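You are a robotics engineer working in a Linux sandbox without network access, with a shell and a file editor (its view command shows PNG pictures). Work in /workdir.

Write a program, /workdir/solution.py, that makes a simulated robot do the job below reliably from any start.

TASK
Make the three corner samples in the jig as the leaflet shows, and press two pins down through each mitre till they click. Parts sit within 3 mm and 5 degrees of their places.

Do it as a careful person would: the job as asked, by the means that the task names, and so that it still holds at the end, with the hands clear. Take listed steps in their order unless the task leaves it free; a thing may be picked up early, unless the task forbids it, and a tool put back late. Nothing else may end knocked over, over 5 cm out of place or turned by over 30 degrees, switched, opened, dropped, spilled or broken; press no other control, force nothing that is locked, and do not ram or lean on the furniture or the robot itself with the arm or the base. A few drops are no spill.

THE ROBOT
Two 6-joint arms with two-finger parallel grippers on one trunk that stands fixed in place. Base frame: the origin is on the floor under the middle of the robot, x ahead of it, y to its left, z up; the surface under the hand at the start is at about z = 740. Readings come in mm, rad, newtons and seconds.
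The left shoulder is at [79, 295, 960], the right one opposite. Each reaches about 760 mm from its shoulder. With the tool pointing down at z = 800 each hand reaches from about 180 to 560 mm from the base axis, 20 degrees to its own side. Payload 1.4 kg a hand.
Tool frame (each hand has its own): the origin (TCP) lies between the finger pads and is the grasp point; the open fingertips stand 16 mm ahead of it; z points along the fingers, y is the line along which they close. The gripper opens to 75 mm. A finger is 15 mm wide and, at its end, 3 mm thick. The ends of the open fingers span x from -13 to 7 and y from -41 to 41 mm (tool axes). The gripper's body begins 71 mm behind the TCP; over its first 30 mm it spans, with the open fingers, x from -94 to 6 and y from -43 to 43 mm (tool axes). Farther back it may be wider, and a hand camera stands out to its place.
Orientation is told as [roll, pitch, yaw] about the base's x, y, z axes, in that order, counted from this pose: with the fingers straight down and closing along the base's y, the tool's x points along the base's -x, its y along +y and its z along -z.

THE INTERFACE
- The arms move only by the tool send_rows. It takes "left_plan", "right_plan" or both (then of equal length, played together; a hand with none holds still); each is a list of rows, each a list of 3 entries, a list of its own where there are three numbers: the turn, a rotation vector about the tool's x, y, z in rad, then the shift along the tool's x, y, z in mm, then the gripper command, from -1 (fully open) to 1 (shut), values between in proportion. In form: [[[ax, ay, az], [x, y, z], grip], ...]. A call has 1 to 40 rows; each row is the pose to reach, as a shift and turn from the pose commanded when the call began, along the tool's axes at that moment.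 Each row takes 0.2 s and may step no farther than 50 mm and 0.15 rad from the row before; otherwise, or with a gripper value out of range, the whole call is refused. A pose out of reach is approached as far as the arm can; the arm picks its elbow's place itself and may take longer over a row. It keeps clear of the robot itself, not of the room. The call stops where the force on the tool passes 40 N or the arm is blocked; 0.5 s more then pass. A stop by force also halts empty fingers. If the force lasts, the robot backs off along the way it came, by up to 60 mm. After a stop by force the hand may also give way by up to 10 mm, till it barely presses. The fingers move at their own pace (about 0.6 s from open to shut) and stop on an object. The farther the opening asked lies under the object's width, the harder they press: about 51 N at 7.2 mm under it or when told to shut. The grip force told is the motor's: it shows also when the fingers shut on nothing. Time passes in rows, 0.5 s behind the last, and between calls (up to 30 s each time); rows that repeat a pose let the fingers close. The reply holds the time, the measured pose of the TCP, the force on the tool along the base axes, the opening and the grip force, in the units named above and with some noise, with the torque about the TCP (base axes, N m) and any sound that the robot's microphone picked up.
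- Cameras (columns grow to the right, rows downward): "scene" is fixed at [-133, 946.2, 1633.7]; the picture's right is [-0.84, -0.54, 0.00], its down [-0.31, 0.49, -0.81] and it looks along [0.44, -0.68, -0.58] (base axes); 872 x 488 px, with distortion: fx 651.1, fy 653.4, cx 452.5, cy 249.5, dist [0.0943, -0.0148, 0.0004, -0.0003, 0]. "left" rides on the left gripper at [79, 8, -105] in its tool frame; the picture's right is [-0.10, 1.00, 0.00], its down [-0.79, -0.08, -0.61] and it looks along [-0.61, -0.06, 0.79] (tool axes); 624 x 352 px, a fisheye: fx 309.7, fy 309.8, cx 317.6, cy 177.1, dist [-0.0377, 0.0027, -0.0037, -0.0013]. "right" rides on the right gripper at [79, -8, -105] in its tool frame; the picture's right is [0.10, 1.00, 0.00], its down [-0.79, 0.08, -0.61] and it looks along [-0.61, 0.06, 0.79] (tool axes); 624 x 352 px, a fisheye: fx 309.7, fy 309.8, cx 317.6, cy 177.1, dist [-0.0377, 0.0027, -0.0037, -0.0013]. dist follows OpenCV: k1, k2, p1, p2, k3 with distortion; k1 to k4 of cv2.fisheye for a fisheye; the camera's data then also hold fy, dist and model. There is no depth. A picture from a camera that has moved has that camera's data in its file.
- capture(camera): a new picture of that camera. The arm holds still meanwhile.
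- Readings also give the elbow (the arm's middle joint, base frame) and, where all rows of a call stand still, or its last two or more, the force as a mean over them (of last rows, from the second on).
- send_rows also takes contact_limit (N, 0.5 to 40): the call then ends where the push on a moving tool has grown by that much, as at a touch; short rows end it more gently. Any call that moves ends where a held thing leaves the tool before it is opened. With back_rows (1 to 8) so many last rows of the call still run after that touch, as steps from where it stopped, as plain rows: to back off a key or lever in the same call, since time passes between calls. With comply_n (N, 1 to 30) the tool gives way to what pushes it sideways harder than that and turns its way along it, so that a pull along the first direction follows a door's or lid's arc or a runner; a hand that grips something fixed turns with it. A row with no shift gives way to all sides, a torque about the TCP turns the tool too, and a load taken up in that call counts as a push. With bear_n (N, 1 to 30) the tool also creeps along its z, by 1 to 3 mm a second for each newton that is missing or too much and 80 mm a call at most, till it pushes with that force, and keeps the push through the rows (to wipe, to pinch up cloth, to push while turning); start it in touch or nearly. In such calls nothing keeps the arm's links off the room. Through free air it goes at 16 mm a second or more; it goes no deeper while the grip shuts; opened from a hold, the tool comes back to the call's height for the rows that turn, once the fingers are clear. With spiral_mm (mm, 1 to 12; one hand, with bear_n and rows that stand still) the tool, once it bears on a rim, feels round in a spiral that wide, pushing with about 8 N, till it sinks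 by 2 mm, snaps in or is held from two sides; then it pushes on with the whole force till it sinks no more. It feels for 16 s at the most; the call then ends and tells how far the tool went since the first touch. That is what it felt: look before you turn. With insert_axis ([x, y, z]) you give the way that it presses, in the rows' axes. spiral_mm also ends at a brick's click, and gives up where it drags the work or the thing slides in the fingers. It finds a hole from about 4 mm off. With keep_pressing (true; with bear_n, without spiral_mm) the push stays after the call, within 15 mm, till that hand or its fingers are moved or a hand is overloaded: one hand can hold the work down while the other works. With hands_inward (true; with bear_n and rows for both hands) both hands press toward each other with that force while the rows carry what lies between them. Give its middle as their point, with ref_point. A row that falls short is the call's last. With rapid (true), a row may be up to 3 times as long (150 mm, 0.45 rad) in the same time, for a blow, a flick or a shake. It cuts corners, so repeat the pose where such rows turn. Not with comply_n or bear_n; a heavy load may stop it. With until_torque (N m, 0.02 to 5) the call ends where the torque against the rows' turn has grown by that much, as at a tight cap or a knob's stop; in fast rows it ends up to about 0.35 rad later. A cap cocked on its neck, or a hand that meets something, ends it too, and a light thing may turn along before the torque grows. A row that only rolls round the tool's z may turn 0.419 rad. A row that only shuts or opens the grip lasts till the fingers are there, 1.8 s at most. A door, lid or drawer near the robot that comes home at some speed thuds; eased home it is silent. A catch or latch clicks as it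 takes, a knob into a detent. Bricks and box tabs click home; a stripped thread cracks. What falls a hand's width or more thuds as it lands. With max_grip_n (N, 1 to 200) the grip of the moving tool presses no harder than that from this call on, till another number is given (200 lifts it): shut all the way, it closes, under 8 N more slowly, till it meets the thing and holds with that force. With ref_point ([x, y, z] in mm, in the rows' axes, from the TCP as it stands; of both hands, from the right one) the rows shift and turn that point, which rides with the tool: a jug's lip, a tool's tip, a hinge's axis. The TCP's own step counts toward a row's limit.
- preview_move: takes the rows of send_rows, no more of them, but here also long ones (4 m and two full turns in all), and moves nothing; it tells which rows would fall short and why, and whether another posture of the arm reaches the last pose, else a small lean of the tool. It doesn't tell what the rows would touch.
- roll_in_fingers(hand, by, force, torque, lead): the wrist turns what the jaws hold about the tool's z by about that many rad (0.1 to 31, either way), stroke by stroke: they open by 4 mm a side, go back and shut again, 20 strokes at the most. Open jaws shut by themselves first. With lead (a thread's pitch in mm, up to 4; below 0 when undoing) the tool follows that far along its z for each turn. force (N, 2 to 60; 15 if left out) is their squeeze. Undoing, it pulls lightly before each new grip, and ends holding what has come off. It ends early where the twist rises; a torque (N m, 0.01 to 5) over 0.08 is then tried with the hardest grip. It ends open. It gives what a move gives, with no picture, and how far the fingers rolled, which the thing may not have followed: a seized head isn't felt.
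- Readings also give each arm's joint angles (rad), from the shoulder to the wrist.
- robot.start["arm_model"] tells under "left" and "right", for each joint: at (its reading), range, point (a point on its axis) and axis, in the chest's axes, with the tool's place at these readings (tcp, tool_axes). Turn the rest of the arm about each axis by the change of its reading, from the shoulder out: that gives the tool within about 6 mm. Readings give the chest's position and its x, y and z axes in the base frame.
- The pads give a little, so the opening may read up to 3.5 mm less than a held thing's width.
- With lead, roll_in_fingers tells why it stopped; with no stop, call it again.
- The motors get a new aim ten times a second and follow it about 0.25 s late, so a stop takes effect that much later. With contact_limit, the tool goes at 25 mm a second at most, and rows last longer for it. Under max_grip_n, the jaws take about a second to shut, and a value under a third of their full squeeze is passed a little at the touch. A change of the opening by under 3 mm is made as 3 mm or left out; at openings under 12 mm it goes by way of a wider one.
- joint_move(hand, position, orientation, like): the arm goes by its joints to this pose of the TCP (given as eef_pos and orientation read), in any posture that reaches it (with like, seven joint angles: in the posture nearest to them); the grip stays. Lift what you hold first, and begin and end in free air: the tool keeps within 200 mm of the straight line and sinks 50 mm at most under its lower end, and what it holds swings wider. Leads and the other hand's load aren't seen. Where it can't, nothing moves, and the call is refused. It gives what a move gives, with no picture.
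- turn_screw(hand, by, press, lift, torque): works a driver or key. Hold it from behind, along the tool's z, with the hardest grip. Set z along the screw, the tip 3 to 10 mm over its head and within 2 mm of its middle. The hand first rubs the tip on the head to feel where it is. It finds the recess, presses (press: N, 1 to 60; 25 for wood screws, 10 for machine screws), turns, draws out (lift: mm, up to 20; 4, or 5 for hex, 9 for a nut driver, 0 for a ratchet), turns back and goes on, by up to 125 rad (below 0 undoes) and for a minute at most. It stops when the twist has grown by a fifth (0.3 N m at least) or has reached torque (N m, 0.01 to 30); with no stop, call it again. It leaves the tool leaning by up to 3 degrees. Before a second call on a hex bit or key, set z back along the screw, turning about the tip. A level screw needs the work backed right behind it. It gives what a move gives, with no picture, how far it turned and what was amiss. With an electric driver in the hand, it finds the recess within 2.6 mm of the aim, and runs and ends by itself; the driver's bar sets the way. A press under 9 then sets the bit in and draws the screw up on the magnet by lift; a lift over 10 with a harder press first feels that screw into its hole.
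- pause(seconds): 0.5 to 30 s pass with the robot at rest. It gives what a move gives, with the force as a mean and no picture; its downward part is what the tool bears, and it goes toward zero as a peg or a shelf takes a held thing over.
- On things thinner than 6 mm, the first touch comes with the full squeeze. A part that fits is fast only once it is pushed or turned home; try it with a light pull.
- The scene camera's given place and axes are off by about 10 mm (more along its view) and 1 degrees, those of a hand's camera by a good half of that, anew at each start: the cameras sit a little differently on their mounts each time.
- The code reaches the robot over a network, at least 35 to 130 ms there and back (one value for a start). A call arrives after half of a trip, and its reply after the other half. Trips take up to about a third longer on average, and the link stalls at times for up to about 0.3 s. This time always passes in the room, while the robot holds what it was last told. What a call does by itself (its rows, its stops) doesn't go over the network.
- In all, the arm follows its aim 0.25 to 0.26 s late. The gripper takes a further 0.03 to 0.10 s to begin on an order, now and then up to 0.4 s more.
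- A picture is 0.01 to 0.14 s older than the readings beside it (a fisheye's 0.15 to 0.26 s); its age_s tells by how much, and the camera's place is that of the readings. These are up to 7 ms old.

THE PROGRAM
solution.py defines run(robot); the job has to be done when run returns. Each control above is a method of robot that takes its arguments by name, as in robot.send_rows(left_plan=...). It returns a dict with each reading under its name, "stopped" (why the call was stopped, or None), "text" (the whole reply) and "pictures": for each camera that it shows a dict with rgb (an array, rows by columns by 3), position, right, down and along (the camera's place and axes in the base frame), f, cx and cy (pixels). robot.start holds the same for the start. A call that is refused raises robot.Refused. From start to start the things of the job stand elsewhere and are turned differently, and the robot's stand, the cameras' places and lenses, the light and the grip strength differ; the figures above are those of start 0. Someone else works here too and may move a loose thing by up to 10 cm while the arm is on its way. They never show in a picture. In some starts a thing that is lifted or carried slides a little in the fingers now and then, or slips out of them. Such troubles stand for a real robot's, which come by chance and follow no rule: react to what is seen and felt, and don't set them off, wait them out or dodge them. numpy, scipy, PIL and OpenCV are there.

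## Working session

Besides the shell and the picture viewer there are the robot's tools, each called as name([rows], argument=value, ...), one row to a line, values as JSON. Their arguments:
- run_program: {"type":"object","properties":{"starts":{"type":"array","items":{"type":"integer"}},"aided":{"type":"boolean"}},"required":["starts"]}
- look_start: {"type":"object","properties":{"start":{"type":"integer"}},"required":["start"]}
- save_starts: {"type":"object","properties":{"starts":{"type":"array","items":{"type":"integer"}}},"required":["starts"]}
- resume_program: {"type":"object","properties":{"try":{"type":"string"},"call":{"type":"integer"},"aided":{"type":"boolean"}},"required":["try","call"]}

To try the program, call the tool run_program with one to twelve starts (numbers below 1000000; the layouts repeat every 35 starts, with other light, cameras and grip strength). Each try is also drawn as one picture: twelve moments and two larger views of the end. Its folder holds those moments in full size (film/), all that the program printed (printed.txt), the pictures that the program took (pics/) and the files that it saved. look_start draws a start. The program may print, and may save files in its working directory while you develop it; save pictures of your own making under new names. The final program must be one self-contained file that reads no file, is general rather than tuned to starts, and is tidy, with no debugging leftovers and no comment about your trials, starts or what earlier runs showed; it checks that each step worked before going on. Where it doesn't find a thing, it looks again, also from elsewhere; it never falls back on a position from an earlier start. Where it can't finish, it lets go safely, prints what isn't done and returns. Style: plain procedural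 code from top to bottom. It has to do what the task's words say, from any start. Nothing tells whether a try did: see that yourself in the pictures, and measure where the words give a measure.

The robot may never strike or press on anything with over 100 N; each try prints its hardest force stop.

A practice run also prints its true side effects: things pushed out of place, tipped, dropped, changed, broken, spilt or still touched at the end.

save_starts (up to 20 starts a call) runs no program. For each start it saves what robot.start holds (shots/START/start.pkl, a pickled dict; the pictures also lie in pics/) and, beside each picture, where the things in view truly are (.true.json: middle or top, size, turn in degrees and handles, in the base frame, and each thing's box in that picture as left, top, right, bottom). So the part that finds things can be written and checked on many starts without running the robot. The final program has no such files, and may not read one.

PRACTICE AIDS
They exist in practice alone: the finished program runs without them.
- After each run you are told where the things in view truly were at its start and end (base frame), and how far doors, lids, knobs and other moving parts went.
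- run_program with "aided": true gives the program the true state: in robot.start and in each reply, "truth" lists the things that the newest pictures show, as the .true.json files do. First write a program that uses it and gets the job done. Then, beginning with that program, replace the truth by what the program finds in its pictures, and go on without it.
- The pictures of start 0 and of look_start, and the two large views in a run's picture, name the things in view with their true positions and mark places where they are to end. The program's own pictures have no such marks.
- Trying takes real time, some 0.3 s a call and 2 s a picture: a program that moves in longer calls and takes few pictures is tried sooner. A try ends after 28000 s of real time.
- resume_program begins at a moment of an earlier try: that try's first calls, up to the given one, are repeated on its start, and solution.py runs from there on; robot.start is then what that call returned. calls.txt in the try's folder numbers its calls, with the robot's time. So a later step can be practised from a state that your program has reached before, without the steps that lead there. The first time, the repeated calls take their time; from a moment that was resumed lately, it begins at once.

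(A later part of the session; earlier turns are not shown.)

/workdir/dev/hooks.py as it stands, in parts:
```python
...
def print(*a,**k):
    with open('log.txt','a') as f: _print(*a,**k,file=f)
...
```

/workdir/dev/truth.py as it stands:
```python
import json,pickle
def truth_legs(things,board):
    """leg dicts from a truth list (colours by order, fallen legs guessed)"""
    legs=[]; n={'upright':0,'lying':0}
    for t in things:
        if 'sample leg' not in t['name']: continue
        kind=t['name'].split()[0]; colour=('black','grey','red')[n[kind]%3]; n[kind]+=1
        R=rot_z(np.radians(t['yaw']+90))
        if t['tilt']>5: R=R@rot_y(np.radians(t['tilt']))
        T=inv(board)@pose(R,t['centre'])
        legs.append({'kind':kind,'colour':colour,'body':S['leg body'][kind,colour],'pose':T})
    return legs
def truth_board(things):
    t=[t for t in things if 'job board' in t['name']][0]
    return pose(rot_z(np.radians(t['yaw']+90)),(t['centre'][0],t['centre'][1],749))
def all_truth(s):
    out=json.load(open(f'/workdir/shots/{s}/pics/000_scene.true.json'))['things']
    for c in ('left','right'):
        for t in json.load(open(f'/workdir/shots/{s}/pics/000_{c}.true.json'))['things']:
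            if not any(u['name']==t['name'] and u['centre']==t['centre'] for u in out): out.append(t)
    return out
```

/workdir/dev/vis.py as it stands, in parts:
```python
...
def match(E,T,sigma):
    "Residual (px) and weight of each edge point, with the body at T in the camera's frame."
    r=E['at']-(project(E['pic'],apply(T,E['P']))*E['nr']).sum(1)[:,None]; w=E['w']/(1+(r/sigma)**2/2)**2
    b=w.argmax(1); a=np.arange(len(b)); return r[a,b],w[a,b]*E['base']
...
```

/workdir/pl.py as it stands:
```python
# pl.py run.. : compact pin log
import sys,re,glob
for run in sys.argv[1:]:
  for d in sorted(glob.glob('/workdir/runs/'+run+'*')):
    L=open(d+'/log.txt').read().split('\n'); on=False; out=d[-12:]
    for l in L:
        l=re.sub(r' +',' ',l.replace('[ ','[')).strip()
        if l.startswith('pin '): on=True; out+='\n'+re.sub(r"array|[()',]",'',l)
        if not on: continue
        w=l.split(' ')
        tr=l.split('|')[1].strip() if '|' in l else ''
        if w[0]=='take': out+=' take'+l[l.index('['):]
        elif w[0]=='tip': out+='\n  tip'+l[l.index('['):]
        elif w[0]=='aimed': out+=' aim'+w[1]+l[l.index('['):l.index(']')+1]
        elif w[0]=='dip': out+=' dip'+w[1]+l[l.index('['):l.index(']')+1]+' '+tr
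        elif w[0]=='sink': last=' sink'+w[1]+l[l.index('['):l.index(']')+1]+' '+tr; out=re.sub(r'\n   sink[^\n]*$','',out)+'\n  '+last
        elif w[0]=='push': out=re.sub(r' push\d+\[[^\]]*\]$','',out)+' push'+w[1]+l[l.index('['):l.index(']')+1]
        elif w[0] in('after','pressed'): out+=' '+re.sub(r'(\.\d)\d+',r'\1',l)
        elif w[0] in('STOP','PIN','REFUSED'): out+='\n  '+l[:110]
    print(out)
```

```bash
cd /workdir && grep -l -E "spiral|bear_n|contact_limit" exp/*.py runs/*/solution.py | head -20; ls; cat NOTES* 2>/dev/null | head -50; python pl.py 027_start140 027_start157 027_start168 | cut -c1-260
```

```text
L
build.py
cz.py
dev
exp
k0.py
k1.py
k2.py
k3.py
lst.py
mont.py
mp.py
ov.py
oz.py
pics
pl.py
pz.py
runs
shots
solution.py
src
src_bak24
src_bak25
src_bak31
start0
t1.py
t10.py
t11.py
t12.py
t13.py
t2.py
t20.py
t21.py
t22.py
t23.py
t24.py
t25.py
t26.py
t27.py
t28.py
t29.py
t3.py
t30.py
t31.py
t32.py
t4.py
t40.py
t41.py
t42.py
t5.py
t50.py
t51.py
t52.py
t53.py
t54.py
t55.py
t56.py
t57.py
t58.py
t59.py
t6.py
t60.py
t61.py
t62.py
t63.py
t64.py
t65.py
t66.py
t67.py
t68.py
t69.py
t7.py
t70.py
t71.py
t72.py
t73.py
t74.py
t8.py
t9.py
tg.py
tmp
tr.py
up.py
v
zz.py
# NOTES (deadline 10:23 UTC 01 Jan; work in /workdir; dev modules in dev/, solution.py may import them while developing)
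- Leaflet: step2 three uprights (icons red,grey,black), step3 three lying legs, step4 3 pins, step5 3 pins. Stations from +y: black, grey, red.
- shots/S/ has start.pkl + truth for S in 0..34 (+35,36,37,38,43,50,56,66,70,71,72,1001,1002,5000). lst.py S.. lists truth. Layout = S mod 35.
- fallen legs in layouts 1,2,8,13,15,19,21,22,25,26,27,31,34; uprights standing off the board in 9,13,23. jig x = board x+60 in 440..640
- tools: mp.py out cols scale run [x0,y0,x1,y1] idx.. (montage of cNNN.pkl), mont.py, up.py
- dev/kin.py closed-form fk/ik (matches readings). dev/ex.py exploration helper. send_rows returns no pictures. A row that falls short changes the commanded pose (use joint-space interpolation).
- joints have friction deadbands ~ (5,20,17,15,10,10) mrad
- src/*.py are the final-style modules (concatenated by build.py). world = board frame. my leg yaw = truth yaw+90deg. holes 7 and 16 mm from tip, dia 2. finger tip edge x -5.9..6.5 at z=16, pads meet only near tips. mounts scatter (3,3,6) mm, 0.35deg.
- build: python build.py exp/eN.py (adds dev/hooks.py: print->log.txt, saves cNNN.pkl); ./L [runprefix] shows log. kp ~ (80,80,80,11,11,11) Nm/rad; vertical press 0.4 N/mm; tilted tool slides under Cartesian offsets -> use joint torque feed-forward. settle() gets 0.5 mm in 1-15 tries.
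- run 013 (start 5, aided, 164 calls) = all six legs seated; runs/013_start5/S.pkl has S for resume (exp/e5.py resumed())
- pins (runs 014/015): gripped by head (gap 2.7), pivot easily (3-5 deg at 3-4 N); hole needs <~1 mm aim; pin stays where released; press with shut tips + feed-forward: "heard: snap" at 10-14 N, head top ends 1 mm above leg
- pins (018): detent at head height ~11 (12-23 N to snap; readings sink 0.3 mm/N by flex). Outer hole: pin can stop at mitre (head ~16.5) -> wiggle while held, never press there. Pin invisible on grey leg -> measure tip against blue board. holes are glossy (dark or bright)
027_start140
pin red 0 right [0.5  0.43 0.55] t 459 take[0.95 1.3 11.33]
  tip[0.34 -2.69] 50 aim4[0.18 -0.16] dip78[-1.56 -0.66 -1.79] [-2.4 -1. 23. ] t3 dip79[-0.86 -0.31 -2.33] [-1.4 -1. 23. ] t3
  tip[0.85 -0.15] 46 aim6[0.51 0.02] dip88[-0.78 -0.03 1.09] [-1.4 0. 25. ] t7
  tip[-1.67 0.41] 46 aim3[0.22 0.21] dip94[-1.45 -0.89 0.13] [-2.4 -1. 25. ] t3
  tip[0.05 0.01] 48 aim7[-0.19 0.06] dip104[-0.35 -0.3 -2.96] [-1.4 -1. 19. ] t2
   sink10[0.9 -0.58 9.94] [-1.4 0. 10. ] t4 push32[-6.74 -3.97 -16.68] after 116 7.1 | [-0.4 1. 7. ] t3 push8[-2.77 -1.41 -4.91] pressed 119 True 1.7 | [0.6 1. 2. ] t1
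pin grey 0 left [0.4  -0.24 -0.38] t 673 take[1.03 0.01 10.81]
  tip[-3.48 0.69] 35 aim6[0.04 0.16] dip131[-1.09 0.31 -6.45] [-0.4 0. 18. ] t3
   sink1[-1.53 0.57 10.08] [-1.4 0. 10. ] t3 push32[-7.72 3.61 -14.48] after 134 6.3 | [-0.4 1. 6. ] t3 push12[-2.93 1.84 -5.05] pressed 137 True 1.3 | [-0.4 0. 1. ] t0
pin black 0 left [0.3  -0.06 -0.14] t 782 take[1.02 0.46 11.1 ]
  tip[-0.3 -0.49] 36 aim8[0.7 1.22] dip151[-1.53 -1.02 -2.42] [-2.4 0. 22. ] t4 dip152[-1.57 -1.05 -2.65] [-2.4 0. 22. ] t4
  tip[-1.36 -0.17] 26 aim4[0.22 0.11] dip159[-0.75 -0.02 -2.36] [-1.4 0. 21. ] t3 dip160[-1.39 0.06 -5. ] [-1.4 0. 19. ] t3
   sink1[-0.83 -0.88 13.24] [-1.4 0. 13. ] t4 push32[-8.13 1.23 -16.79] after 163 6.0 | [-1.4 1. 6. ] t3 push12[-2.04 1.43 -4.33] pressed 166 True 1.5 | [-0.4 1. 1. ] t0
pin red 1 right [0.5  0.36 0.24] t 919 take[0.44 -0.73 11.39]
  tip[0.19 3.31] 53 aim8[0.76 -1.67] dip180[-1.26 1.35 0.36] [-1.4 2. 25. ] t5
  tip[-1.08 0.42] 64 aim8[1.89 0.22] dip191[-0.93 0.44 0.14] [-1.4 1. 25. ] t3
  tip[0.43 -0.84] 43 aim6[-0.25 -0.07] dip200[-2.23 -0.87 0.05] [-2.4 0. 25. ] t4
  tip[-0.06 -0.57] 53 aim8[1.81 0.99] dip211[-1.3 -0.88 -4.63] [-1.4 -1. 21. ] t3
   sink0[0.1 1.59 13.18] [0.6 1. 13. ] t3 push32[-8.91 -2.94 -19.53] after 213 7.5 | [-1.4 1. 8. ] t2 push12[-4.88 -2.14 -6.74] pressed 216 True 1.4 | [0.6 1. 2. ] t1
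pin grey 1 left [0.4  -0.32 -0.4 ] t 1179 take[1.78 -0.35 11.11]
  tip[-2.47 0.93] 30 aim8[-0.1 1.19] dip230[-0.72 -0.74 -3.04] [-2.4 0. 22. ] t2
   sink1[-0.1 0.35 12.96] [-0.4 0. 13. ] t3 push32[-7.44 3.39 -17.56] after 233 6.4 | [-0.4 1. 6. ] t1 push12[-5.78 1.48 -5.89] pressed 236 True 0.8 | [0.6 0. 2. ] t0
pin black 1 left [0.3  -0.16 -0.16] t 1299 take[0.63 -0.21 11.07]
  tip[-0.75 1.2 ] 31 aim8[-0.19 0.7 ] dip250[0.84 -0.5 0.34] [0.6 0. 25. ] t6
  tip[-0.24 -1.24] 36 aim7[-0.01 -0.52] dip260[1.3 0.55 0.17] [0.6 0. 25. ] t4
  tip[-0.05 -0.55] 39 aim8[0.6 -0.62] dip271[-1.93 0.86 -0.42] [-3.4 0. 25. ] t6
  tip[-0.31 0.11] 23 aim8[-0.26 -0.45] dip282[1.82 0.43 -0.23] [0.6 0. 25. ] t5
  tip[0.35 -0.08] 25 aim8[0.26 0.67] dip293[-1.44 0.61 -3.85] [-1.4 0. 22. ] t3
   sink1[-1.31 -0.24 12.33] [-1.4 0. 13. ] t2 push32[-8.03 0.14 -15.58] after 296 6.4 | [-1.4 0. 7. ] t2 push12[-2.74 1.14 -4.95] pressed 299 True 1.7 | [-0.4 0. 1. ] t0
027_start157
pin red 0 right [0.2  0.3  0.11] t 397 take[0.8 0.63 10.92]
  tip[0.43 -0.35] 42 aim1[-0.17 -0.14] dip68[-1.17 -0.3 -3.33] [-1.4 0. 22. ] t1
   sink2[-1.56 0.05 13.15] [-1.4 0. 13. ] t1 push32[-6.1 -0.88 -16.88] after 72 6.2 | push12[-1.07 -0.81 -3.95] pressed 75 True 2.1 |
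pin grey 0 left [0.4  -0.45 -0.26] t 471 take[0.83 -0.22 11.81]
  tip[-5.27 1.19] 16 aim8[0.31 1.25] dip89[-1.43 0.04 -0.53] [-3.4 1. 24. ] t10
  tip[4.99 -2.29] 34 aim2[-0.16 -0.28] dip94[-0.95 1.02 -3.67] [-1.4 0. 21. ] t4
   sink1[-0.39 -0.06 11.7 ] [-1.4 0. 12. ] t2 push32[-8.45 2.84 -17.71] after 97 5.9 | [-1.4 1. 6. ] t1 push12[-3.02 0.8 -4.8 ] pressed 100 True 2.0 | [-0.4 0. 1. ] t1
pin black 0 left [0.2  -0.31 -0.04] t 610 take[0.97 0.23 10.87]
  tip[0.1 -1.27] 10 aim2[0.15 -0.19] dip108[-1.87 0.84 -1.7 ] [-1.4 0. 23. ] t3 dip109[-2.22 0.95 -3.57] [-1.4 0. 21. ] t3
   sink0[-0.41 -0.22 11.8 ] [-0.4 0. 12. ] t1 push32[-5.79 1.53 -14.73] after 111 6.2 | [-1.4 1. 6. ] t2 push12[-1.64 0.77 -3.91] pressed 114 True 2.2 | [-0.4 0. 1. ] t1
pin red 1 right [0.2 0.2 0.1] t 673 take[0.95 0.19 11.78]
  tip[-2.12 0.79] 38 aim2[-0.31 0.08] dip122[-1.38 -0.71 -3.26] [-0.4 0. 21. ] t5
   sink1[-1.84 0.29 11.08] [-0.4 0. 11. ] t2 push32[-6.87 -0.09 -15.35] after 125 5.3 | [-1.4 0. 6. ] t1 push8[-1.23 -0.41 -1.59] pressed 128 True 2.9 | [-0.4 0. 2. ] t0
pin grey 1 right [0.4  0.38 0.32] t 751 take[1.87 0.4 11.42]
  tip[0.04 0.88] 41 aim4[0.12 -0.13] dip138[-0.46 -0.03 -2.59] [-0.4 1. 22. ] t3 dip139[-1.51 -0.82 -6.34] [-1.4 0. 19. ] t3
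   sink7[-0.87 1.09 10.88] [-0.4 1. 11. ] t2 push32[-8.56 -1.8 -16.8 ] after 148 6.9 | [-1.4 0. 7. ] t1 push12[-1.87 -0.82 -5.13] pressed 151 True 2.4 | [-0.4 0. 1. ] t0
pin black 1 left [0.2  -0.38 -0.06] t 852 take[1.16 0.32 12.84]
  tip[-0.15 -1.5 ] 42 aim1[0.26 0.14] dip158[-1.33 0.36 0.39] [-1.4 0. 25. ] t3
  tip[-0.45 -0.35] 19 aim6[0.35 -0.13] dip167[-1.69 0.71 0.22] [-1.4 0. 25. ] t4
  tip[-0.1 0.03] 33 aim8[1.11 1.59] dip178[-3.56 -0.93 0.06] [-2.4 -2. 25. ] t7
  tip[0.38 -0.02] 32 aim2[0.11 -0.1 ] dip183[-1.03 0.84 -2.79] [-0.4 0. 22. ] t4 dip184[-1.62 1.08 -6.75] [-0.4 0. 18. ] t5
   sink3[-0.06 -0.28 12.51] [0.6 0. 12. ] t2 push32[-5.49 1.11 -17.31] after 189 4.6 | [-1.4 1. 5. ] t1 push8[-2.21 -0.1 -1.69] pressed 192 True 2.3 | [-0.4 0. 1. ] t0
027_start168
pin red 0 right [0.1  0.23 0.3 ] t 696 take[1.55 0.42 11.71]
  tip[-0.73 -0. ] 41 aim3[0.19 0.06] dip99[-1.08 -0.5 -4.66] [-0.4 0. 20. ] t1
   sink1[-1.28 -0.21 13.14] [-1.4 0. 13. ] t1 push32[-3.58 -2.72 -16.68] after 102 5.5 | [-2.4 1. 6. ] t2 push8[-0.15 -0.56 -1.55] pressed 105 True 3.3 |
pin grey 0 left [0.1  -0.42 -0.2 ] t 777 take[1.64 -0.5 11.49]
  tip[-0.12 1.86] 65 aim8[-0.45 0.14] dip119[-0.33 0.35 -2.67] [-1.4 1. 23. ] t1 dip120[-0.69 0.54 -7.45] [-1.4 1. 18. ] t1
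   sink0[-0.51 0.62 12.93] [-1.4 0. 13. ] t1 push32[-6.23 1.11 -17.44] after 122 4.8 | [-2.4 1. 5. ] t1 push8[-2.9 -1.38 -2.33] pressed 125 True 1.4 | [-1.4 1. 1. ] t1
pin black 0 left [0.1  -0.23 -0.23] t 895 take[0.56 -0.66 10.71]
  tip[0.12 1.65] 29 aim4[-0.08 0.04] dip135[-0.81 0.26 -2.62] [-1.4 1. 22. ] t1 dip136[-1.74 0.48 -5.8 ] [-2.4 1. 19. ] t1
   sink0[-0.26 0.56 12.35] [-1.4 0. 12. ] t2 push32[-5.46 1.21 -14.63] after 138 5.9 | [-2.4 1. 6. ] t1 push12[-1.78 -1.36 -3.65] pressed 141 True 1.7 | [-2.4 1. 1. ] t2
pin red 1 right [0.1  0.15 0.28] t 970 take[1.84 -0.22 10.39]
  tip[-0.32 1.87] 28 aim2[-0.04 0.09] dip149[-0.76 -0.54 -1.98] [-1.4 1. 23. ] t4 dip150[-1.22 -0.81 -4.3 ] [-1.4 0. 21. ] t4
   sink1[-0.89 0.98 13.33] [-1.4 1. 14. ] t2 push32[-4.26 -1.63 -15.92] after 153 7.0 | [-2.4 1. 7. ] t1 push12[-0.45 -1.61 -4.47] pressed 156 True 2.5 | [-1.4 0. 1. ] t1
pin grey 1 left [0.2  -0.49 -0.22] t 1041 take[0.91 0.22 10.84]
  tip[-1.74 -0.12] 33 aim4[0.13 -0.37] dip166[-1.52 1.31 -0.07] [-2.4 1. 25. ] t3
  tip[0.14 -0.29] 25 aim8[0.59 -0.65] dip177[-0.71 0.71 0.04] [-1.4 0. 25. ] t2
  tip[0.63 0.18] 34 aim8[1.38 1.32] dip188[-4.72 0.26 0.03] [-5.4 0. 25. ] t2
  tip[0.4 -0. ] 35 aim8[0.58 -1.51] dip199[-0.4 1.84 -4.63] [-1.4 1. 21. ] t2
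   sink4[-1.14 0.81 11.83] [-2.4 1. 12. ] t1 push32[-8.24 1.38 -15.23] after 205 6.2 | [-2.4 1. 7. ] t1 push8[-1.5 0.72 -2.59] pressed 208 True 2.1 | [-1.4 1. 2. ] t1
pin black 1 left [0.  -0.03 -0.25] t 1310 take[1.16 1.18 10.83]
  tip[0.62 -3.09] 52 aim8[0. 0.25] dip222[-1.46 0.2 -3.98] [-2.4 -1. 21. ] t6
   sink1[-1.84 -0.4 13.01] [-3.4 0. 13. ] t5 push32[-4.03 -0.02 -14.16] after 225 6.1 | [-2.4 0. 6. ] t3 push8[-3.14 -1.06 -2.52] pressed 228 True 2.8 | [-2.4 1. 2. ] t1
```

```bash
cd /workdir && for f in e11 e12 e13; do echo "== $f"; cat exp/$f.py; done; grep -h "sink" runs/027_start1{40,57,68}/log.txt | cut -c1-110 | head -40
```

```text
== e11
exec(open('/workdir/dev/truth.py').read())
def tru(leg_pos,hand,name='sample leg'):
    look(hand); B=DEV['B']; t=min([t for t in DEV['truth'] if name in t['name']],key=lambda t:norm(apply(B,t['centre'])-leg_pos))
    j=[u for u in DEV['truth'] if 'jig' in u['name']]
    return 'pic%d true %s yaw%d tilt%d jig %s'%(DEV['n'],apply(B,t['centre']).round(),t['yaw']+90,t['tilt'],[(apply(B,u['centre']).round().tolist(),u['tilt']) for u in j if u['tilt'] or norm(apply(B,u['centre'])[:2]-(60,0))>.5])
def held(hand): return tool_now(hand)@S[hand]['grasp']
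def leading(hand,point,force):
    return board_jacobian(hand,point)[:3].T@force/1000/STIFFNESS*1.13
def shake(hand,point,down,side,bias=0):
    arm=S[hand]; q=arm['q']; sink=np.linalg.solve(board_jacobian(hand,point),[0,0,-1,0,0,0])
    base=q+leading(hand,point,[bias,0,-down])+SLIDING_LAG*np.sign(sink)*(np.abs(sink)>0.0007)*[0,1,1,0,0,0]
    aims=[base]+[base+leading(hand,point,[-side*np.cos(a),side*np.sin(a),0]) for a in np.arange(9)*np.pi/4]+[base]
    send(hand,[x for a,b in zip([arm['aim']]+aims,aims) for x in between(hand,a,b,45,0.14)])
def tap(hand,point):
    arm=S[hand]; send(hand,[arm['q']-SHOULDER*(SLIDING_LAG[1]+0.002)]*2); dip(hand,point,6)
def trials(hand,place):
    arm=S[hand]; S0=seat(arm['holds']); foot=apply(arm['grasp'],(0,0,-50))
    for k,(dx,dy) in enumerate([(0,0),(0,0),(1.5,0),(1.5,0),(-1.5,0),(-1.5,0),(0,1.5),(0,1.5),(2.6,0),(2.6,0),(-2.6,0),(-2.6,0)]):
        above=shift((dx,0.5+dy,49))@S0
        carry_to(hand,above); settle(hand,above@inv(arm['grasp']),foot,(0.8,1.5,0.015),6)
        carry_to(hand,shift((dx,dy,36))@S0); z=lambda: apply(tool_now(hand),foot)-S0[:3,3]+(0,0,50)
        out=['%.1f'%z()[2]]; first=z(),arm['force']
        for r in (['t','t','t',1.5,1.5,2.5,2.5] if k%2 else [1.5,1.5,2.5,2.5,'t','t','t']):
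            if z()[2]<39.3: break
            tap(hand,foot) if r=='t' else shake(hand,foot,1.5,r)
            out.append('%s:%.1f'%(r,z()[2]))
        note('  trial',dx,dy,first[0][:2],first[1],' '.join(out),z()[:2],tru(S0[:3,3],hand) if z()[2]>=39.3 or k==0 else '')
        send(hand,[arm['q']]); carry_to(hand,shift(12*UP)@held(hand))
def put2(hand,place,first):
    arm,leg=S[hand],S[hand]['holds']; S0=seat(leg)
    for k,step in enumerate(place['way'][::-1]):
        (slide_to if k else move_to)(hand,shift(step)@place['pose']@inv(arm['grasp']))
        if not still_held(hand): return
    if first: trials(hand,place)
    up=leg['kind']=='upright'; foot=apply(arm['grasp'],(0,0,-50 if up else -9))
    top=place['pose'][2,3]-S0[2,3]; above=shift((0,0.5,(49 if up else 14)-top))@place['pose']
    carry_to(hand,above); settle(hand,above@inv(arm['grasp']),foot,(0.6,1.5,0.015),8)
    note('  above',mm(offset(held(hand),above)),'lift %.1f'%top)
    goal=36 if up else top-1
    carry_to(hand,shift((goal-top)*UP)@place['pose'])
    note('  down',mm(offset(held(hand),S0)),arm['force'],tru(S0[:3,3],hand))
    for side in (1.5,1.5,2.5,2.5):
        if held(hand)[2,3]-S0[2,3]<(39.3 if up else top+1.5) and not (side==1.5 and place.get('tilt',0)>0.1): break
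        shake(hand,foot,1.5,side); note('  shake',side,mm(offset(held(hand),S0)),arm['force'],tru(S0[:3,3],hand))
    if up: carry_to(hand,place['pose']); note('  deep',mm(offset(held(hand),S0)),arm['force'])
    send(hand,[arm['q']]); leg['pose']=held(hand); arm['holds']=None
    set_gap(hand,arm['width']+9); note('  open',tru(S0[:3,3],hand))
    if place.get('tilt',0)>0.06:
        T=tool_now(hand); s=-np.sign(T[0,1]); tip=np.array([0.3,s*arm['gap']/2,16]); p=apply(T,tip)
        for k,(x,z) in enumerate(((-9.5,109),(-7.5,110))):
            for more in np.radians([0,2,4,6,8,10]):
                G=pose(rot_y(-more)@T[:3,:3],(JIG_X+x,p[1],z))@shift(-tip)
                if slide_to(hand,G,3): break
            note('  nudge',p-(JIG_X,0,0),apply(tool_now(hand),tip)-(JIG_X,0,0),more,tru(S0[:3,3],hand))
    back_off(hand); note('  off',tru(S0[:3,3],hand)); sits(leg,look(hand)); leg['pose']=S0; leg['seated']=True
def run(robot):
    DEV['v']=0; begin(robot); th=list(robot.start['truth']); DEV['B']=inv(truth_board(th)); survey(); first=True
    for leg in S['legs']:
        for _ in range(3):
            if leg['pose'] is None: find_again(leg)
            m=leg['pose'] is not None and plan_move(leg)
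            note(leg['kind'],leg['colour'],'t %.0f'%S['reply']['clock'],m and describe(leg,m))
            if not m: break
            park(OTHER[m['hand']])
            if not pick(leg,m,False): continue
            if 'seat' in m['to']:
                put2(m['hand'],destination(m['hand'],m['to']),first); first=False
                if leg['seated']: break
            else: put(m['hand'],m['to'])
    for h in HANDS: park(h)
    save_state()
== e12
def run(robot):
    start_dev(robot); begin(robot)
    hand='right'; arm=S[hand]; rng=np.random.default_rng(0)
    for k,(p,pitch) in enumerate((((330,-250,960),0.1),((520,-200,940),0.4),((640,-250,950),0.55))):
        q=inverse(hand,tool_pose(p,0.2,pitch)); note(q); DEV['tag']='go'; follow(hand,between(hand,arm['q'],q,30))
        DEV['tag']='stair%d'%k; scale=np.array([0.3,1,0.8,0.8,0.5,0.5])
        for a in np.r_[np.arange(0,0.04,0.004),np.arange(0.04,-0.04,-0.004),np.arange(-0.04,0.021,0.004)]: send(hand,[q+a*scale])
        DEV['tag']='step%d'%k
        for _ in range(24):
            step=rng.choice([-1,0,1],6)*rng.uniform(0.003,0.02,6)*scale; step-=0.5*(arm['q']-q)*(step!=0)
            send(hand,[arm['q']+step+np.sign(step)*SLIDING_LAG])
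    save_sends()
== e13
def run(robot):
    start_dev(robot); begin(robot)
    hand='right'; arm=S[hand]; rng=np.random.default_rng(0)
    q=inverse(hand,tool_pose((520,-200,940),0.2,0.4)); DEV['tag']='go'; follow(hand,between(hand,arm['q'],q,30)); note(S['reply']['text'])
    q=arm['aim'].copy()
    DEV['tag']='zero1'
    for _ in range(8): send(hand,[q])
    DEV['tag']='zero5'
    for _ in range(5): send(hand,[q]*5)
    DEV['tag']='tiny'
    for k in range(16): send(hand,[q+1e-5*(k%2)])
    d=np.array([0.03,0.05,0.05,0.04,0.03,0.03])
    for tag,rows,hold in (('rep1',1,0),('rep1h',1,3),('rep8',8,0)):
        DEV['tag']=tag
        for k in range(16):
            a,b=arm['aim'],q+d*(k%2)*0.6
            send(hand,list(np.linspace(a,b,rows+1)[1:])+[b]*hold)
    send(hand,[q]); send(hand,[arm['q']]); q=arm['aim'].copy()
    for j in (0,1,2,4):
        DEV['tag']='one%d'%j
        for a in np.r_[np.arange(1,15),np.arange(14,-1,-2)]*[0.001,0.002,0.002,0,0.002][j]: send(hand,[q+np.eye(6)[j]*a])
    save_sends()
   sink 0 [ 1.22  0.36 17.07] [-0.3 -0.1  1.5] | [-0.4  1.  17. ] t5
   sink 1 [-0.16 -0.12 16.86] [1.3 1.  3.4] | [-1.4  0.  17. ] t4
   sink 2 [ 0.16 -0.13 16.75] [-0.8 -1.1  3.5] | [-1.4  0.  17. ] t4
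   sink 3 [ 1.21  0.26 16.7 ] [-1.7 -0.7  3.2] | [-0.4  1.  17. ] t4
   sink 4 [ 0.82 -0.   15.82] [1.5 0.2 3.6] | [-0.4  0.  16. ] t4
   sink 5 [ 0.82 -0.28 15.7 ] [-1.4 -0.8  3.4] | [-1.4  0.  16. ] t4
   sink 6 [ 1.23 -0.07 15.76] [-2.5 -1.1  3.3] | [-0.4  0.  16. ] t4
   sink 7 [ 0.59 -0.37 15.78] [2.2 0.  3.4] | [-1.4  0.  16. ] t4
   sink 8 [-0.36 -1.16 15.8 ] [0.8 1.8 1.7] | [-2.4 -1.  16. ] t4
   sink 9 [ 1.66 -0.34 14.22] [-1.5 -0.9  2.7] | [-0.4  0.  14. ] t4
   sink 10 [ 0.9  -0.58  9.94] [1.2 1.4 3. ] | [-1.4  0.  10. ] t4
   sink 0 [-0.03 -0.15 13.91] [-0.5 -0.2  3. ] | [ 0.6 -1.  14. ] t3
   sink 1 [-1.53  0.57 10.08] [ 2.  -0.6  2.2] | [-1.4  0.  10. ] t3
   sink 0 [ 0.49 -0.83 14.85] [-1.3  0.4  1.5] | [ 0.6  0.  15. ] t4
   sink 1 [-0.83 -0.88 13.24] [ 0.6 -0.4  1.5] | [-1.4  0.  13. ] t4
   sink 0 [ 0.1   1.59 13.18] [-1.6  0.7  2.2] | [ 0.6  1.  13. ] t3
   sink 0 [ 0.62 -0.23 13.75] [0.8 0.  2.5] | [ 0.6  0.  14. ] t3
   sink 1 [-0.1   0.35 12.96] [ 0.5 -0.6  2.2] | [-0.4  0.  13. ] t3
   sink 0 [-0.18 -0.63 15.69] [ 1.4 -0.4  3.7] | [-0.4  0.  16. ] t2
   sink 1 [-1.31 -0.24 12.33] [ 1.8 -0.5  2.6] | [-1.4  0.  13. ] t2
   sink 0 [ 0.07  1.08 16.46] [-0.8  0.6  4.4] | [-0.4  1.  16. ] t2
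   sink 1 [-0.43  1.1  16.22] [ 0.2 -0.2  3.8] | [-0.4  1.  16. ] t2
   sink 2 [-1.56  0.05 13.15] [-0.5  1.   3.4] | [-1.4  0.  13. ] t1
   sink 0 [ 1.01 -0.33 14.57] [0.3 0.3 2.9] | [ 0.6 -1.  15. ] t2
   sink 1 [-0.39 -0.06 11.7 ] [ 1.2 -0.1  2.3] | [-1.4  0.  12. ] t2
   sink 0 [-0.41 -0.22 11.8 ] [ 0.9 -0.8  2.4] | [-0.4  0.  12. ] t1
   sink 0 [-1.55  0.33 13.53] [ 0.5 -0.3  3. ] | [-0.4  0.  13. ] t2
   sink 1 [-1.84  0.29 11.08] [2.2 0.9 3.1] | [-0.4  0.  11. ] t2
   sink 0 [-0.03  1.3  16.69] [1.5 1.1 3.5] | [ 0.6  1.  17. ] t3
   sink 1 [-1.51  0.96 16.77] [-1.4 -0.6  0.1] | [-1.4  1.  17. ] t2
   sink 2 [-1.01  0.86 15.86] [0.5 0.5 4.7] | [-0.4  1.  16. ] t2
   sink 3 [-0.87  0.73 15.85] [-1.3  0.3  3.4] | [-0.4  0.  16. ] t2
   sink 4 [-0.65  1.03 15.87] [1.3 0.7 3.8] | [-0.4  1.  16. ] t2
   sink 5 [-0.86  0.66 15.86] [1.4 1.1 4.6] | [-0.4  0.  16. ] t3
   sink 6 [-0.41  1.07 14.34] [-1.7 -1.6  2.5] | [-0.4  1.  14. ] t2
   sink 7 [-0.87  1.09 10.88] [-1.5 -1.1  1.3] | [-0.4  1.  11. ] t2
   sink 0 [-0.41 -0.66 16.27] [ 1.3 -1.9  1.5] | [-0.4  0.  16. ] t2
   sink 1 [-0.49 -0.58 16.28] [0.6 0.  2.1] | [-0.4  0.  16. ] t2
   sink 2 [-1.19 -0.3  13.57] [-1.6  0.8  1.3] | [-0.4  0.  13. ] t2
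   sink 3 [-0.06 -0.28 12.51] [-3.  -0.2  1.9] | [ 0.6  0.  12. ] t2
```

```bash
cd /workdir && for d in runs/027*; do echo $d $(grep seated $d/printed.txt); done; python - <<'E'
import numpy as np
# time split
import re
for s in (140,157,168):
    L=open(f'/workdir/runs/027_start{s}/log.txt').read().split('\n')
    print(s,[re.search(r't (\d+)',l).group(1) for l in L if re.match(r'(upright|lying|pin) ',l)])
E
nproc; free -g
```

```text
runs/027_start140 seated [1, 1, 1, 1, 1, 1] pinned 6 t 1620 pics 299 cpu 79 real 3090
runs/027_start143 seated [1, 1, 1, 1, 1, 1] pinned 0 t 1360 pics 237 cpu 90 real 2361
runs/027_start152 seated [1, 1, 1, 0, 0, 1] pinned 0 t 2903 pics 399 cpu 293 real 3793
runs/027_start154 seated [1, 1, 1, 0, 0, 0] pinned 0 t 2150 pics 321 cpu 225 real 3050
runs/027_start157 seated [1, 1, 1, 1, 1, 1] pinned 6 t 1059 pics 192 cpu 56 real 1869
runs/027_start168 seated [1, 1, 1, 1, 1, 1] pinned 6 t 1415 pics 228 cpu 152 real 2339
140 ['100', '164', '209', '246', '293', '320', '372', '408', '459', '673', '782', '919', '1179', '1299']
157 ['70', '139', '196', '234', '280', '322', '356', '397', '471', '610', '673', '751', '852']
168 ['339', '426', '476', '512', '572', '607', '652', '696', '777', '895', '970', '1041', '1310']
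2
               total        used        free      shared  buff/cache   available
Mem:               3           0           3           0           0           3
Swap:              0           0           0
```

```bash
cd /workdir && python - <<'E'
import re,glob
for s in (140,157,168,152):
    out=''
    for l in open(f'runs/027_start{s}/log.txt'):
        l=re.sub(r' +',' ',l.replace('[ ','[').replace('[ ','[')).strip(); w=l.split(' ')
        if w[0]=='push':
            v=[[float(x) for x in m.split()] for m in re.findall(r'\[([^\]]*)\]',l)[:2]]
            out+=' %s:%.1f/%.0f'%(w[1],v[0][2],v[1][2])
        if w[0] in('after','pressed'): print(s,w[0][0],out,'->',l[-32:]); out=''
        if w[0]=='STOP': out+=' STOP'
E
```

```text
140 a  4:1.4/5 8:-0.7/8 12:-3.0/13 16:-4.7/16 20:-8.1/21 24:-12.1/24 28:-15.6/28 32:-16.7/32 -> 0954205582933 | [-0.4 1. 7. ] t3
140 p  4:0.6/5 8:-4.9/6 -> 50141388744748 | [0.6 1. 2. ] t1
140 a  4:1.4/5 8:-0.9/10 12:-3.1/13 16:-4.0/17 20:-5.6/22 24:-7.7/24 28:-13.5/27 32:-14.5/34 -> 2804385881056 | [-0.4 1. 6. ] t3
140 p  4:1.8/4 8:-1.1/7 12:-5.0/12 -> 0749692166638 | [-0.4 0. 1. ] t0
140 a  4:-1.0/2 8:-2.9/7 12:-5.0/12 16:-7.3/14 20:-8.1/19 24:-10.7/24 28:-16.1/26 32:-16.8/30 -> 8704065017812 | [-1.4 1. 6. ] t3
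140 p  4:0.6/4 8:-1.5/7 12:-4.3/15 -> 3016764052597 | [-0.4 1. 1. ] t0
140 a  4:-1.1/2 8:-3.7/7 12:-6.2/11 16:-7.9/17 20:-10.6/21 24:-12.3/25 28:-18.5/28 32:-19.5/31 -> 8844257242962 | [-1.4 1. 8. ] t2
140 p  4:1.3/7 8:-3.6/7 12:-6.7/12 -> 06711744232916 | [0.6 1. 2. ] t1
140 a  4:-0.6/3 8:-3.4/7 12:-4.8/11 16:-7.2/17 20:-8.3/21 24:-10.8/25 28:-16.5/27 32:-17.6/32 -> 9494514009226 | [-0.4 1. 6. ] t1
140 p  4:0.5/6 8:-3.5/7 12:-5.9/13 -> 88688666781536 | [0.6 0. 2. ] t0
140 a  4:0.1/3 8:-3.0/8 12:-4.3/11 16:-6.1/15 20:-7.1/20 24:-9.3/26 28:-14.5/29 32:-15.6/30 -> 6983624835743 | [-1.4 0. 7. ] t2
140 p  4:1.9/4 8:-2.0/7 12:-5.0/12 -> 3929551463093 | [-0.4 0. 1. ] t0
157 a  4:-1.3/5 8:-3.8/7 12:-5.7/10 16:-6.8/14 20:-8.1/18 24:-10.4/23 28:-11.8/28 32:-16.9/29 -> after 72 6.2303416844981285 |
157 p  4:2.3/4 8:0.5/8 12:-4.0/12 -> essed 75 True 2.15295330360442 |
157 a  4:-0.2/4 8:-2.6/6 12:-5.3/9 16:-6.6/15 20:-8.1/20 24:-10.8/24 28:-16.5/26 32:-17.7/32 -> 2190026267585 | [-1.4 1. 6. ] t1
157 p  4:1.6/6 8:-1.9/7 12:-4.8/12 -> 0269543534946 | [-0.4 0. 1. ] t1
157 a  4:-0.1/3 8:-1.2/8 12:-3.0/11 16:-5.6/15 20:-6.7/19 24:-7.6/24 28:-12.8/27 32:-14.7/32 -> 6040776636904 | [-1.4 1. 6. ] t2
157 p  4:2.0/6 8:-0.5/7 12:-3.9/11 -> 2666757661902 | [-0.4 0. 1. ] t1
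157 a  4:0.6/6 8:-0.9/8 12:-5.3/13 16:-6.0/16 20:-7.0/20 24:-9.1/23 28:-11.4/27 32:-15.3/32 -> 7601379106334 | [-1.4 0. 6. ] t1
157 p  4:2.3/6 8:-1.6/7 -> 9743919374434 | [-0.4 0. 2. ] t0
157 a  4:0.9/6 8:-1.4/8 12:-3.1/12 16:-5.9/15 20:-8.4/21 24:-10.2/24 28:-15.7/29 32:-16.8/31 -> 1838360674123 | [-1.4 0. 7. ] t1
157 p  4:2.3/6 8:-1.4/6 12:-5.1/10 -> 3585088456617 | [-0.4 0. 1. ] t0
157 a  4:0.1/3 8:-2.5/8 12:-3.8/11 16:-8.2/14 20:-9.1/18 24:-11.2/23 28:-12.5/27 32:-17.3/30 -> 1680247806165 | [-1.4 1. 5. ] t1
157 p  4:1.5/6 8:-1.7/7 -> 3782980906684 | [-0.4 0. 1. ] t0
168 a  STOP STOP STOP STOP 4:-0.7/3 8:-3.8/6 12:-5.0/10 16:-8.2/14 20:-9.0/18 24:-10.4/22 28:-12.4/27 32:-16.7/31 -> 4009293543845 | [-2.4 1. 6. ] t2
168 p  4:2.5/7 8:-1.6/7 -> ed 105 True 3.3286990669558776 |
168 a  4:-0.7/3 8:-3.7/6 12:-4.9/11 16:-8.1/13 20:-9.3/20 24:-10.9/22 28:-12.9/27 32:-17.4/30 -> 6247707335125 | [-2.4 1. 5. ] t1
168 p  4:1.9/6 8:-2.3/9 -> 2481153614003 | [-1.4 1. 1. ] t1
168 a  4:-0.5/4 8:-2.7/7 12:-3.7/10 16:-6.5/14 20:-7.2/18 24:-8.9/22 28:-10.3/26 32:-14.6/29 -> 4570764902145 | [-2.4 1. 6. ] t1
168 p  4:1.8/6 8:-0.5/7 12:-3.6/10 -> 5412875840708 | [-2.4 1. 1. ] t2
168 a  4:0.1/2 8:-3.0/7 12:-5.1/10 16:-6.8/16 20:-8.0/20 24:-9.0/23 28:-11.0/28 32:-15.9/30 -> 5881934645527 | [-2.4 1. 7. ] t1
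168 p  4:2.5/7 8:-2.0/7 12:-4.5/11 -> 3023159741864 | [-1.4 0. 1. ] t1
168 a  4:0.1/2 8:-2.0/7 12:-3.5/10 16:-6.0/14 20:-6.9/20 24:-9.3/22 28:-12.8/26 32:-15.2/30 -> 5763212698491 | [-2.4 1. 7. ] t1
168 p  4:0.4/6 8:-2.6/7 -> 2259213005425 | [-1.4 1. 2. ] t1
168 a  4:1.5/4 8:-1.6/8 12:-3.3/11 16:-5.0/14 20:-8.2/18 24:-8.8/23 28:-11.0/26 32:-14.2/29 -> 9516225251158 | [-2.4 0. 6. ] t3
168 p  4:1.9/6 8:-2.5/6 -> 0420856116028 | [-2.4 1. 2. ] t1
152 a  STOP STOP STOP 4:0.7/3 8:-1.3/9 12:-8.2/10 16:-21.9/11 20:-27.5/15 24:-32.6/18 28:-35.0/21 STOP 32:-15.8/0 -> after 382 1.9897543348096605 |
152 a  4:-0.7/4 8:-3.0/8 12:-6.2/13 16:-8.2/15 20:-12.2/21 24:-19.4/24 STOP 28:1.4/-0 STOP 32:-0.2/0 -> 308843619514 | [1.6 -1. 10. ] t8
152 p  4:-7.3/6 8:-8.8/11 12:-11.4/15 16:-15.3/18 20:-17.3/23 24:-24.9/25 STOP 28:-5.9/0 STOP 32:-5.5/4 -> 699695327792 | [0.6 -1. 10. ] t5
```

```bash
cd /workdir && for s in 152 154; do grep -E "^lying|  down|  free|  tip |  open|  sits" runs/027_start$s/log.txt | sed -e 's/  */ /g' -e 's/\[ /[/g' | cut -c1-170 | awk '/^ sits/{last=$0; next} {if(last!=""){print last; last=""} print}' | head -42; done; cat dev/sim2d.py | head -60
```

```text
 open | true [-1 0 0] y-1 t0 
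 sits 21 [0.33 0.12 0.12 0.1 0.11 0.11 0.09] [1 0 0 0 0 0 0] [0. -0.5 -0.3 -0.3 0.5 1.7] | true [-1 0 0] y-1 t0 
 open | true [-179 85 -12] y60 t0 
 open | true [0 0 0] y0 t0 
 sits 33 [0.38 0.15 0.18 0.14 0.17 0.16 0.17] [1 0 0 0 0 0 0] [0.1 -0.5 -0. -1.9 -4.2 -0.1] | true [-1 0 0] y0 t0 
 open | true [-1 0 0] y0 t0 
 sits 40 [0.53 0.31 0.24 0.25 0.24 0.25 0.24] [1 0 0 0 0 0 0] [0.4 -0.4 -0.2 -1.6 -4.7 5.7] | true [-1 0 0] y0 t0 
lying red t 252 right n1 c8.6 w18 skew0.0 from [-26. -202. 36.] [0. 0. -1.] to [52. -136. 123.] [0.34 -0. -0.94] seat4.2
 down tilt 20 lift 6.5 [-0.41 3.17 -0.34] [1.4 -0.3 1.5] | true [-3 2 7] y1 t21 
 free 22.0 | true [-1 0 5] y1 t33 
 tip [-14.4 -139.81 104.83] [-14.09 -140.42 101.98] | true [-2 0 4] y0 t36 
 tip [-14.4 -139.81 104.83] [-1.32 -138.43 117.34] | true [8 0 11] y0 t0 
 open | true [6 0 11] y0 t5 
 sits 47 [0.08 0.03 0.3 0.47 0.1 0.11] [0 0 0 0 0 0] [-0.6 -0.1 -2.7 -0.3 -4.9 -0.6] | true [-2 0 4] y0 t37 
lying red t 304 right n1 c9.6 w18 skew0.0 from [47. -100. 117.] [0.51 0.5 -0.69] to [52. -100. 122.] [0.3 0.5 -0.81] seat4.2
 down tilt 20 lift 6.5 [0.66 1.57 -1.06] [2.1 -0.3 0.3] | true [-2 0 7] y0 t21 
 free 22.0 | true [-1 0 5] y-1 t33 
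 tip [-12.81 -98.38 102.38] [-13.18 -97.71 102.13] | true [-1 0 5] y-1 t34 
 tip [-12.81 -98.38 102.38] [-3.44 -97.9 115.08] | true [3 1 10] y-8 t8 
 open | true [2 1 9] y-6 t14 
 sits 54 [0.1 0.04 0.2 0.43 0.03 0.06] [0 0 0 0 0 0] [-0.4 0. -2.2 -4.2 -2.4 2.1] | true [-2 0 4] y0 t39 
lying red t 342 right n1 c9.6 w18 skew0.0 from [47. -100. 116.] [0.54 0.51 -0.68] to [52. -100. 122.] [0.3 0.5 -0.81] seat4.2
 down tilt 20 lift 6.5 [0.1 1.76 -0.78] [1. -0.6 0.2] | true [-3 0 7] y0 t20 
 free 22.0 | true [-1 0 5] y-1 t35 
 tip [-13.54 -99.54 102.56] [-12.83 -99.29 102.81] | true [-1 0 5] y-1 t33 
 tip [-13.54 -99.54 102.56] [-4. -98.94 114.14] | true [2 1 10] y-8 t10 
 open | true [2 1 9] y-6 t15 
 sits 61 [0.1 0.04 0.24 0.43 0.03 0.06] [1 0 0 0 0 0] [-0.4 0.2 -1.9 -6. -1.8 1.9] | true [-2 0 4] y0 t39 
lying red t 379 right n1 c9.6 w18 skew0.0 from [47. -100. 117.] [0.54 0.51 -0.68] to [52. -100. 122.] [0.3 0.5 -0.81] seat4.2
 down tilt 20 lift 6.5 [0.54 2.48 1.45] [1.3 -0.1 0.4] | true [-3 0 10] y0 t21 
 free 21.1 | true [-1 0 6] y-2 t31 
 tip [-12.22 -98.4 104.67] [-12.46 -98.29 104.57] | true [-1 0 6] y-2 t32 
 tip [-12.22 -98.4 104.67] [-8.9 -98.55 106.87] | true [0 0 7] y-4 t25 
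 open | true [0 0 7] y-3 t25 
 sits 68 [0.13 0.07 0.22 0.41 0.08 0.03] [0 0 0 0 0 0] [-0.5 0.1 -2.9 -0.3 -2.7 -2.6] | true [-2 0 4] y0 t39 
lying red t 412 right n1 c9.6 w18 skew0.0 from [47. -100. 116.] [0.53 0.51 -0.68] to [52. -100. 122.] [0.3 0.5 -0.81] seat4.2
 down tilt 20 lift 6.5 [-0.02 1.37 -2.03] [1.9 0.8 0.7] | true [-3 0 6] y0 t21 
 free 21.1 | true [-2 0 5] y0 t29 
 tip [-12.3 -96.26 100.08] [-12.3 -96.26 102.87] | true [-2 0 6] y0 t27 
 tip [-12.3 -96.26 100.08] [-1.31 -95.71 117.27] | true [3 1 10] y-9 t4 
 open | true [3 1 10] y-8 t9 
 sits 75 [0.09 0.04 0.2 0.44 0.03 0.04] [1 0 0 0 0 0] [-0.5 0.1 -2.1 -3.8 -5.7 1.2] | true [-2 0 4] y0 t39 
 open | true [-183 211 -12] y59 t0 
 open | true [0 0 0] y0 t0 
 sits 28 [0.44 0.22 0.16 0.15 0.15 0.14 0.14] [1 0 0 0 0 0 0] [0.1 -0.6 -0.2 -3.5 -0.3 3. ] | true [-1 0 0] y0 t0 
 open | true [-182 144 -12] y269 t0 
 open | true [0 0 0] y0 t0 
 sits 41 [0.43 0.26 0.19 0.18 0.18 0.17 0.15] [1 0 0 0 0 0 0] [0.2 -0.3 -0.1 -0.7 1.6 2.3] | true [0 0 0] y0 t0 
 open | true [-1 0 0] y0 t0 
 sits 48 [0.47 0.26 0.18 0.18 0.18 0.17 0.17] [1 0 0 0 0 0 0] [0.2 -0.3 -0.3 -2.7 2.2 1.2] | true [-1 0 0] y0 t0 
lying red t 298 right n1 c9.3 w18 skew0.0 from [-71. -232. 35.] [-0. 0.34 -0.94] to [53. -159. 122.] [0.27 0.34 -0.9 ] seat3.6
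 down tilt 17 lift 6.5 [-0.78 2.24 2.78] [0.9 0.8 2.9] | true [-3 2 6] y0 t18 
 down tilt 17 lift 6.5 [-0.72 -0.22 1.05] [-3.5 0.1 3.3] | true [-3 0 6] y0 t18 
 free 21.1 | true [-2 1 5] y2 t29 
 tip [-11.84 -161.91 101.98] [-12.87 -160.39 101.9 ] | true [-2 0 5] y1 t30 
 tip [-11.84 -161.91 101.98] [-1.65 -159.53 120.02] | true [4 0 11] y4 t1 
 open | true [4 0 10] y3 t5 
 sits 55 [0.06 0.09 0.3 0.46 0.11 0.11] [0 0 0 0 0 0] [-0.6 -0. -2.3 3.2 -7.7 -4. ] | true [-2 0 4] y0 t37 
lying red t 351 right n1 c10.6 w18 skew0.0 from [48. -102. 116.] [0.45 0.65 -0.61] to [52. -102. 121.] [0.26 0.64 -0.72] seat4.2
 down tilt 20 lift 6.5 [0.16 1.38 -2.24] [1.5 1.6 0.6] | true [-3 2 6] y0 t21 
 free 21.1 | true [-3 2 6] y0 t22 
 tip [-13.39 -93.26 101.63] [-12.89 -94.18 98.5 ] | true [-3 2 6] y0 t22 
 tip [-13.39 -93.26 101.63] [-3.84 -91.28 115.23] | true [3 3 10] y-8 t9 
 open | true [2 3 9] y-6 t15 
 sits 62 [0.08 0.05 0.19 0.43 0.07 0.04] [1 0 0 0 0 0] [-0.3 0.1 -1.4 -2.1 -4.6 3.9] | true [-2 0 4] y0 t38 
lying red t 389 right n1 c10.6 w18 skew0.0 from [48. -102. 116.] [0.46 0.65 -0.6 ] to [52. -102. 121.] [0.26 0.64 -0.72] seat4.2
 down tilt 20 lift 6.5 [0.51 3.94 -1.61] [0.1 -0.3 5. ] | true [-3 2 6] y0 t21 
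 free 21.1 | true [-2 0 5] y0 t26 
 tip [-12.87 -94.77 102.22] [-13.21 -95.49 100.8 ] | true [-2 0 5] y0 t30 
 tip [-12.87 -94.77 102.22] [-0.85 -91.22 121.14] | true [-2 0 4] y0 t39 
 open | true [-2 0 4] y0 t39 
 sits 69 [0.09 0.04 0.25 0.49 0.03 0.04] [1 0 0 0 0 0] [-0.3 0.2 -0.5 -3.4 -9.2 3.9] | true [-2 0 4] y0 t39 
lying red t 428 right n1 c10.7 w18 skew0.0 from [48. -102. 116.] [0.47 0.65 -0.6 ] to [52. -102. 121.] [0.26 0.64 -0.72] seat4.2
 down tilt 20 lift 6.5 [-0.41 1.45 -2.27] [-2.5 -0.4 -0.1] | true [-3 0 6] y0 t21 
 free 22.1 | true [-3 0 6] y0 t22 
 tip [-12.97 -95.53 100.01] [-12.5 -95.42 102.27] | true [-3 0 6] y0 t22 
 tip [-12.97 -95.53 100.01] [-3.92 -93.53 120.07] | true [3 1 10] y-8 t7 
 open | true [-2 0 4] y0 t37 
 sits 76 [0.1 0.05 0.24 0.46 0.07 0.04] [1 0 0 0 0 0] [-0.4 0.1 -2.1 -2.7 -0.6 2.1] | true [-2 0 4] y0 t37 
lying red t 466 right n1 c10.5 w18 skew0.0 from [48. -102. 116.] [0.45 0.64 -0.62] to [52. -102. 121.] [0.26 0.64 -0.72] seat4.2
 down tilt 20 lift 6.5 [0.37 1.73 -2.11] [3.3 1.2 0.8] | true [-3 1 6] y0 t21 
 free 22.1 | true [-3 1 6] y0 t21 
 tip [-13.1 -95.94 101.69] [-12.53 -96.64 101.38] | true [-3 1 6] y0 t21 
 tip [-13.1 -95.94 101.69] [-4.33 -95.41 114.04] | true [2 2 10] y-7 t11 
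import numpy as np
LEG=[np.array([(9,15),(-8.1,15),(-8.9,14.2),(-8.9,-5),(-6.4,-8.8),(9,-8.8)],float),np.array([(1.5,-8.8),(-6.4,-8.8),(-2,-14.8),(1.5,-14.8)],float)]
LV=np.array([(9,15),(-8.1,15),(-8.9,14.2),(-8.9,-5),(-6.4,-8.8),(9,-8.8),(-2,-14.8),(1.5,-14.8)],float)
COM=np.array([0.05,1.8])
W=[np.array([(-9.43,70),(-9.43,96.4),(-11.53,98.7),(-17.4,98.7),(-17.4,70)],float),np.array([(9.43,70),(17.4,70),(17.4,98.7),(11.53,98.7),(9.43,96.4)],float),
   np.array([(1.95,70),(17,70),(17,87.5),(1.95,87.5)],float),np.array([(-17,60),(17,60),(17,81.5),(-17,81.5)],float)]
WV=np.array([(-9.43,96.4),(-11.53,98.7),(-17.4,98.7),(9.43,96.4),(11.53,98.7),(17.4,98.7),(1.95,87.5)])
cx=lambda P:P[...,0]+1j*P[...,1]
def planes(P):
    p=cx(P); e=np.roll(p,-1)-p; n=-1j*e/abs(e)
    if ((p.mean()-p)*n.conj()).real.max()>0: n=-n
    return n,(p*n.conj()).real
def inside(pl,p):
    n,d=pl; s=(p[...,None]*n.conj()).real-d; k=s.argmax(-1); return -np.take_along_axis(s,k[...,None],-1)[...,0],n[k]
LP=[planes(P-COM) for P in LEG]; WP=[planes(P) for P in W]; lv=cx(LV-COM); wv=cx(WV)
FING=np.array([(0,0),(2.8,0),(7.6,27),(0.3,27)],float); FP={s:planes(FING*[s,1]) for s in (1,-1)}
def sim(x,z,th,mu,hand,T=0.6,muf=1.0,dt=1.5e-4):
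    """hand(t)->(centre complex of fingertips, tilt, gap); th>0: top toward -x"""
    r=np.exp(1j*th); c=x+1j*z+r*cx(COM); v=0*c; w=0*th; I=(18**2+27**2)/12; g=9810; k=g/0.02; b=500.
    for i in range(int(T/dt)):
        r=np.exp(1j*th); F=-1j*g+0*c; M=0*th
        def add(p,d,n,m,vo=0):
            nonlocal F,M
            if d.max()<=0: return
            a=p-c[:,None]; u=v[:,None]+1j*w[:,None]*a-vo; un=(u*n.conj()).real; ut=(u*(1j*n).conj()).real
            N=np.where(d>0,np.maximum(k*d-b*un*np.minimum(d/0.01,1),0),0); f=n*N-1j*n*np.clip(ut*1200,-m*N,m*N)
            F=F+f.sum(1); M=M+(a.conj()*f).imag.sum(1)
        p=c[:,None]+r[:,None]*lv
        for pl in WP: d,n=inside(pl,p); add(p,d,n,mu[:,None])
        for pl in LP: d,n=inside(pl,(wv-c[:,None])/r[:,None]); add(wv+0*c[:,None],d,-n*r[:,None],mu[:,None])
        h,t,gap=hand(i*dt); h2,t2,gap2=hand(i*dt+1e-3); rt=np.exp(1j*t)[:,None]
        for s in (1,-1):
            o=h[:,None]+s*rt*gap[:,None]/2; vo=(h2[:,None]+s*rt*gap2[:,None]/2-o)/1e-3
            d,n=inside(FP[s],(p-o)/rt); add(p,d,n*rt,muf,vo)
            q=o+rt*np.array([0,2.8*s]); d,n=inside(LP[0],(q-c[:,None])/r[:,None]); add(q,d,-n*r[:,None],muf,vo)
        v=v+F*dt; w=w+M/I*dt; c=c+v*dt; th=th+w*dt
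        out=c.imag<85; v[out]=0; w[out]=0
    c=c-np.exp(1j*th)*cx(COM); return c.real,c.imag,th
def touch(x,th):
    z=np.full(len(x),125.); r=np.exp(1j*th)
    for step in (2,0.5,0.1,0.02):
        for _ in range(20):
            c=x+1j*(z-step)+r*cx(COM); p=c[:,None]+r[:,None]*lv
            d=np.max([inside(pl,p)[0].max(1) for pl in WP]+[inside(pl,(wv-c[:,None])/r[:,None])[0].max(1) for pl in LP],0)
            z=np.where(d<0,z-step,z)
    return z
```

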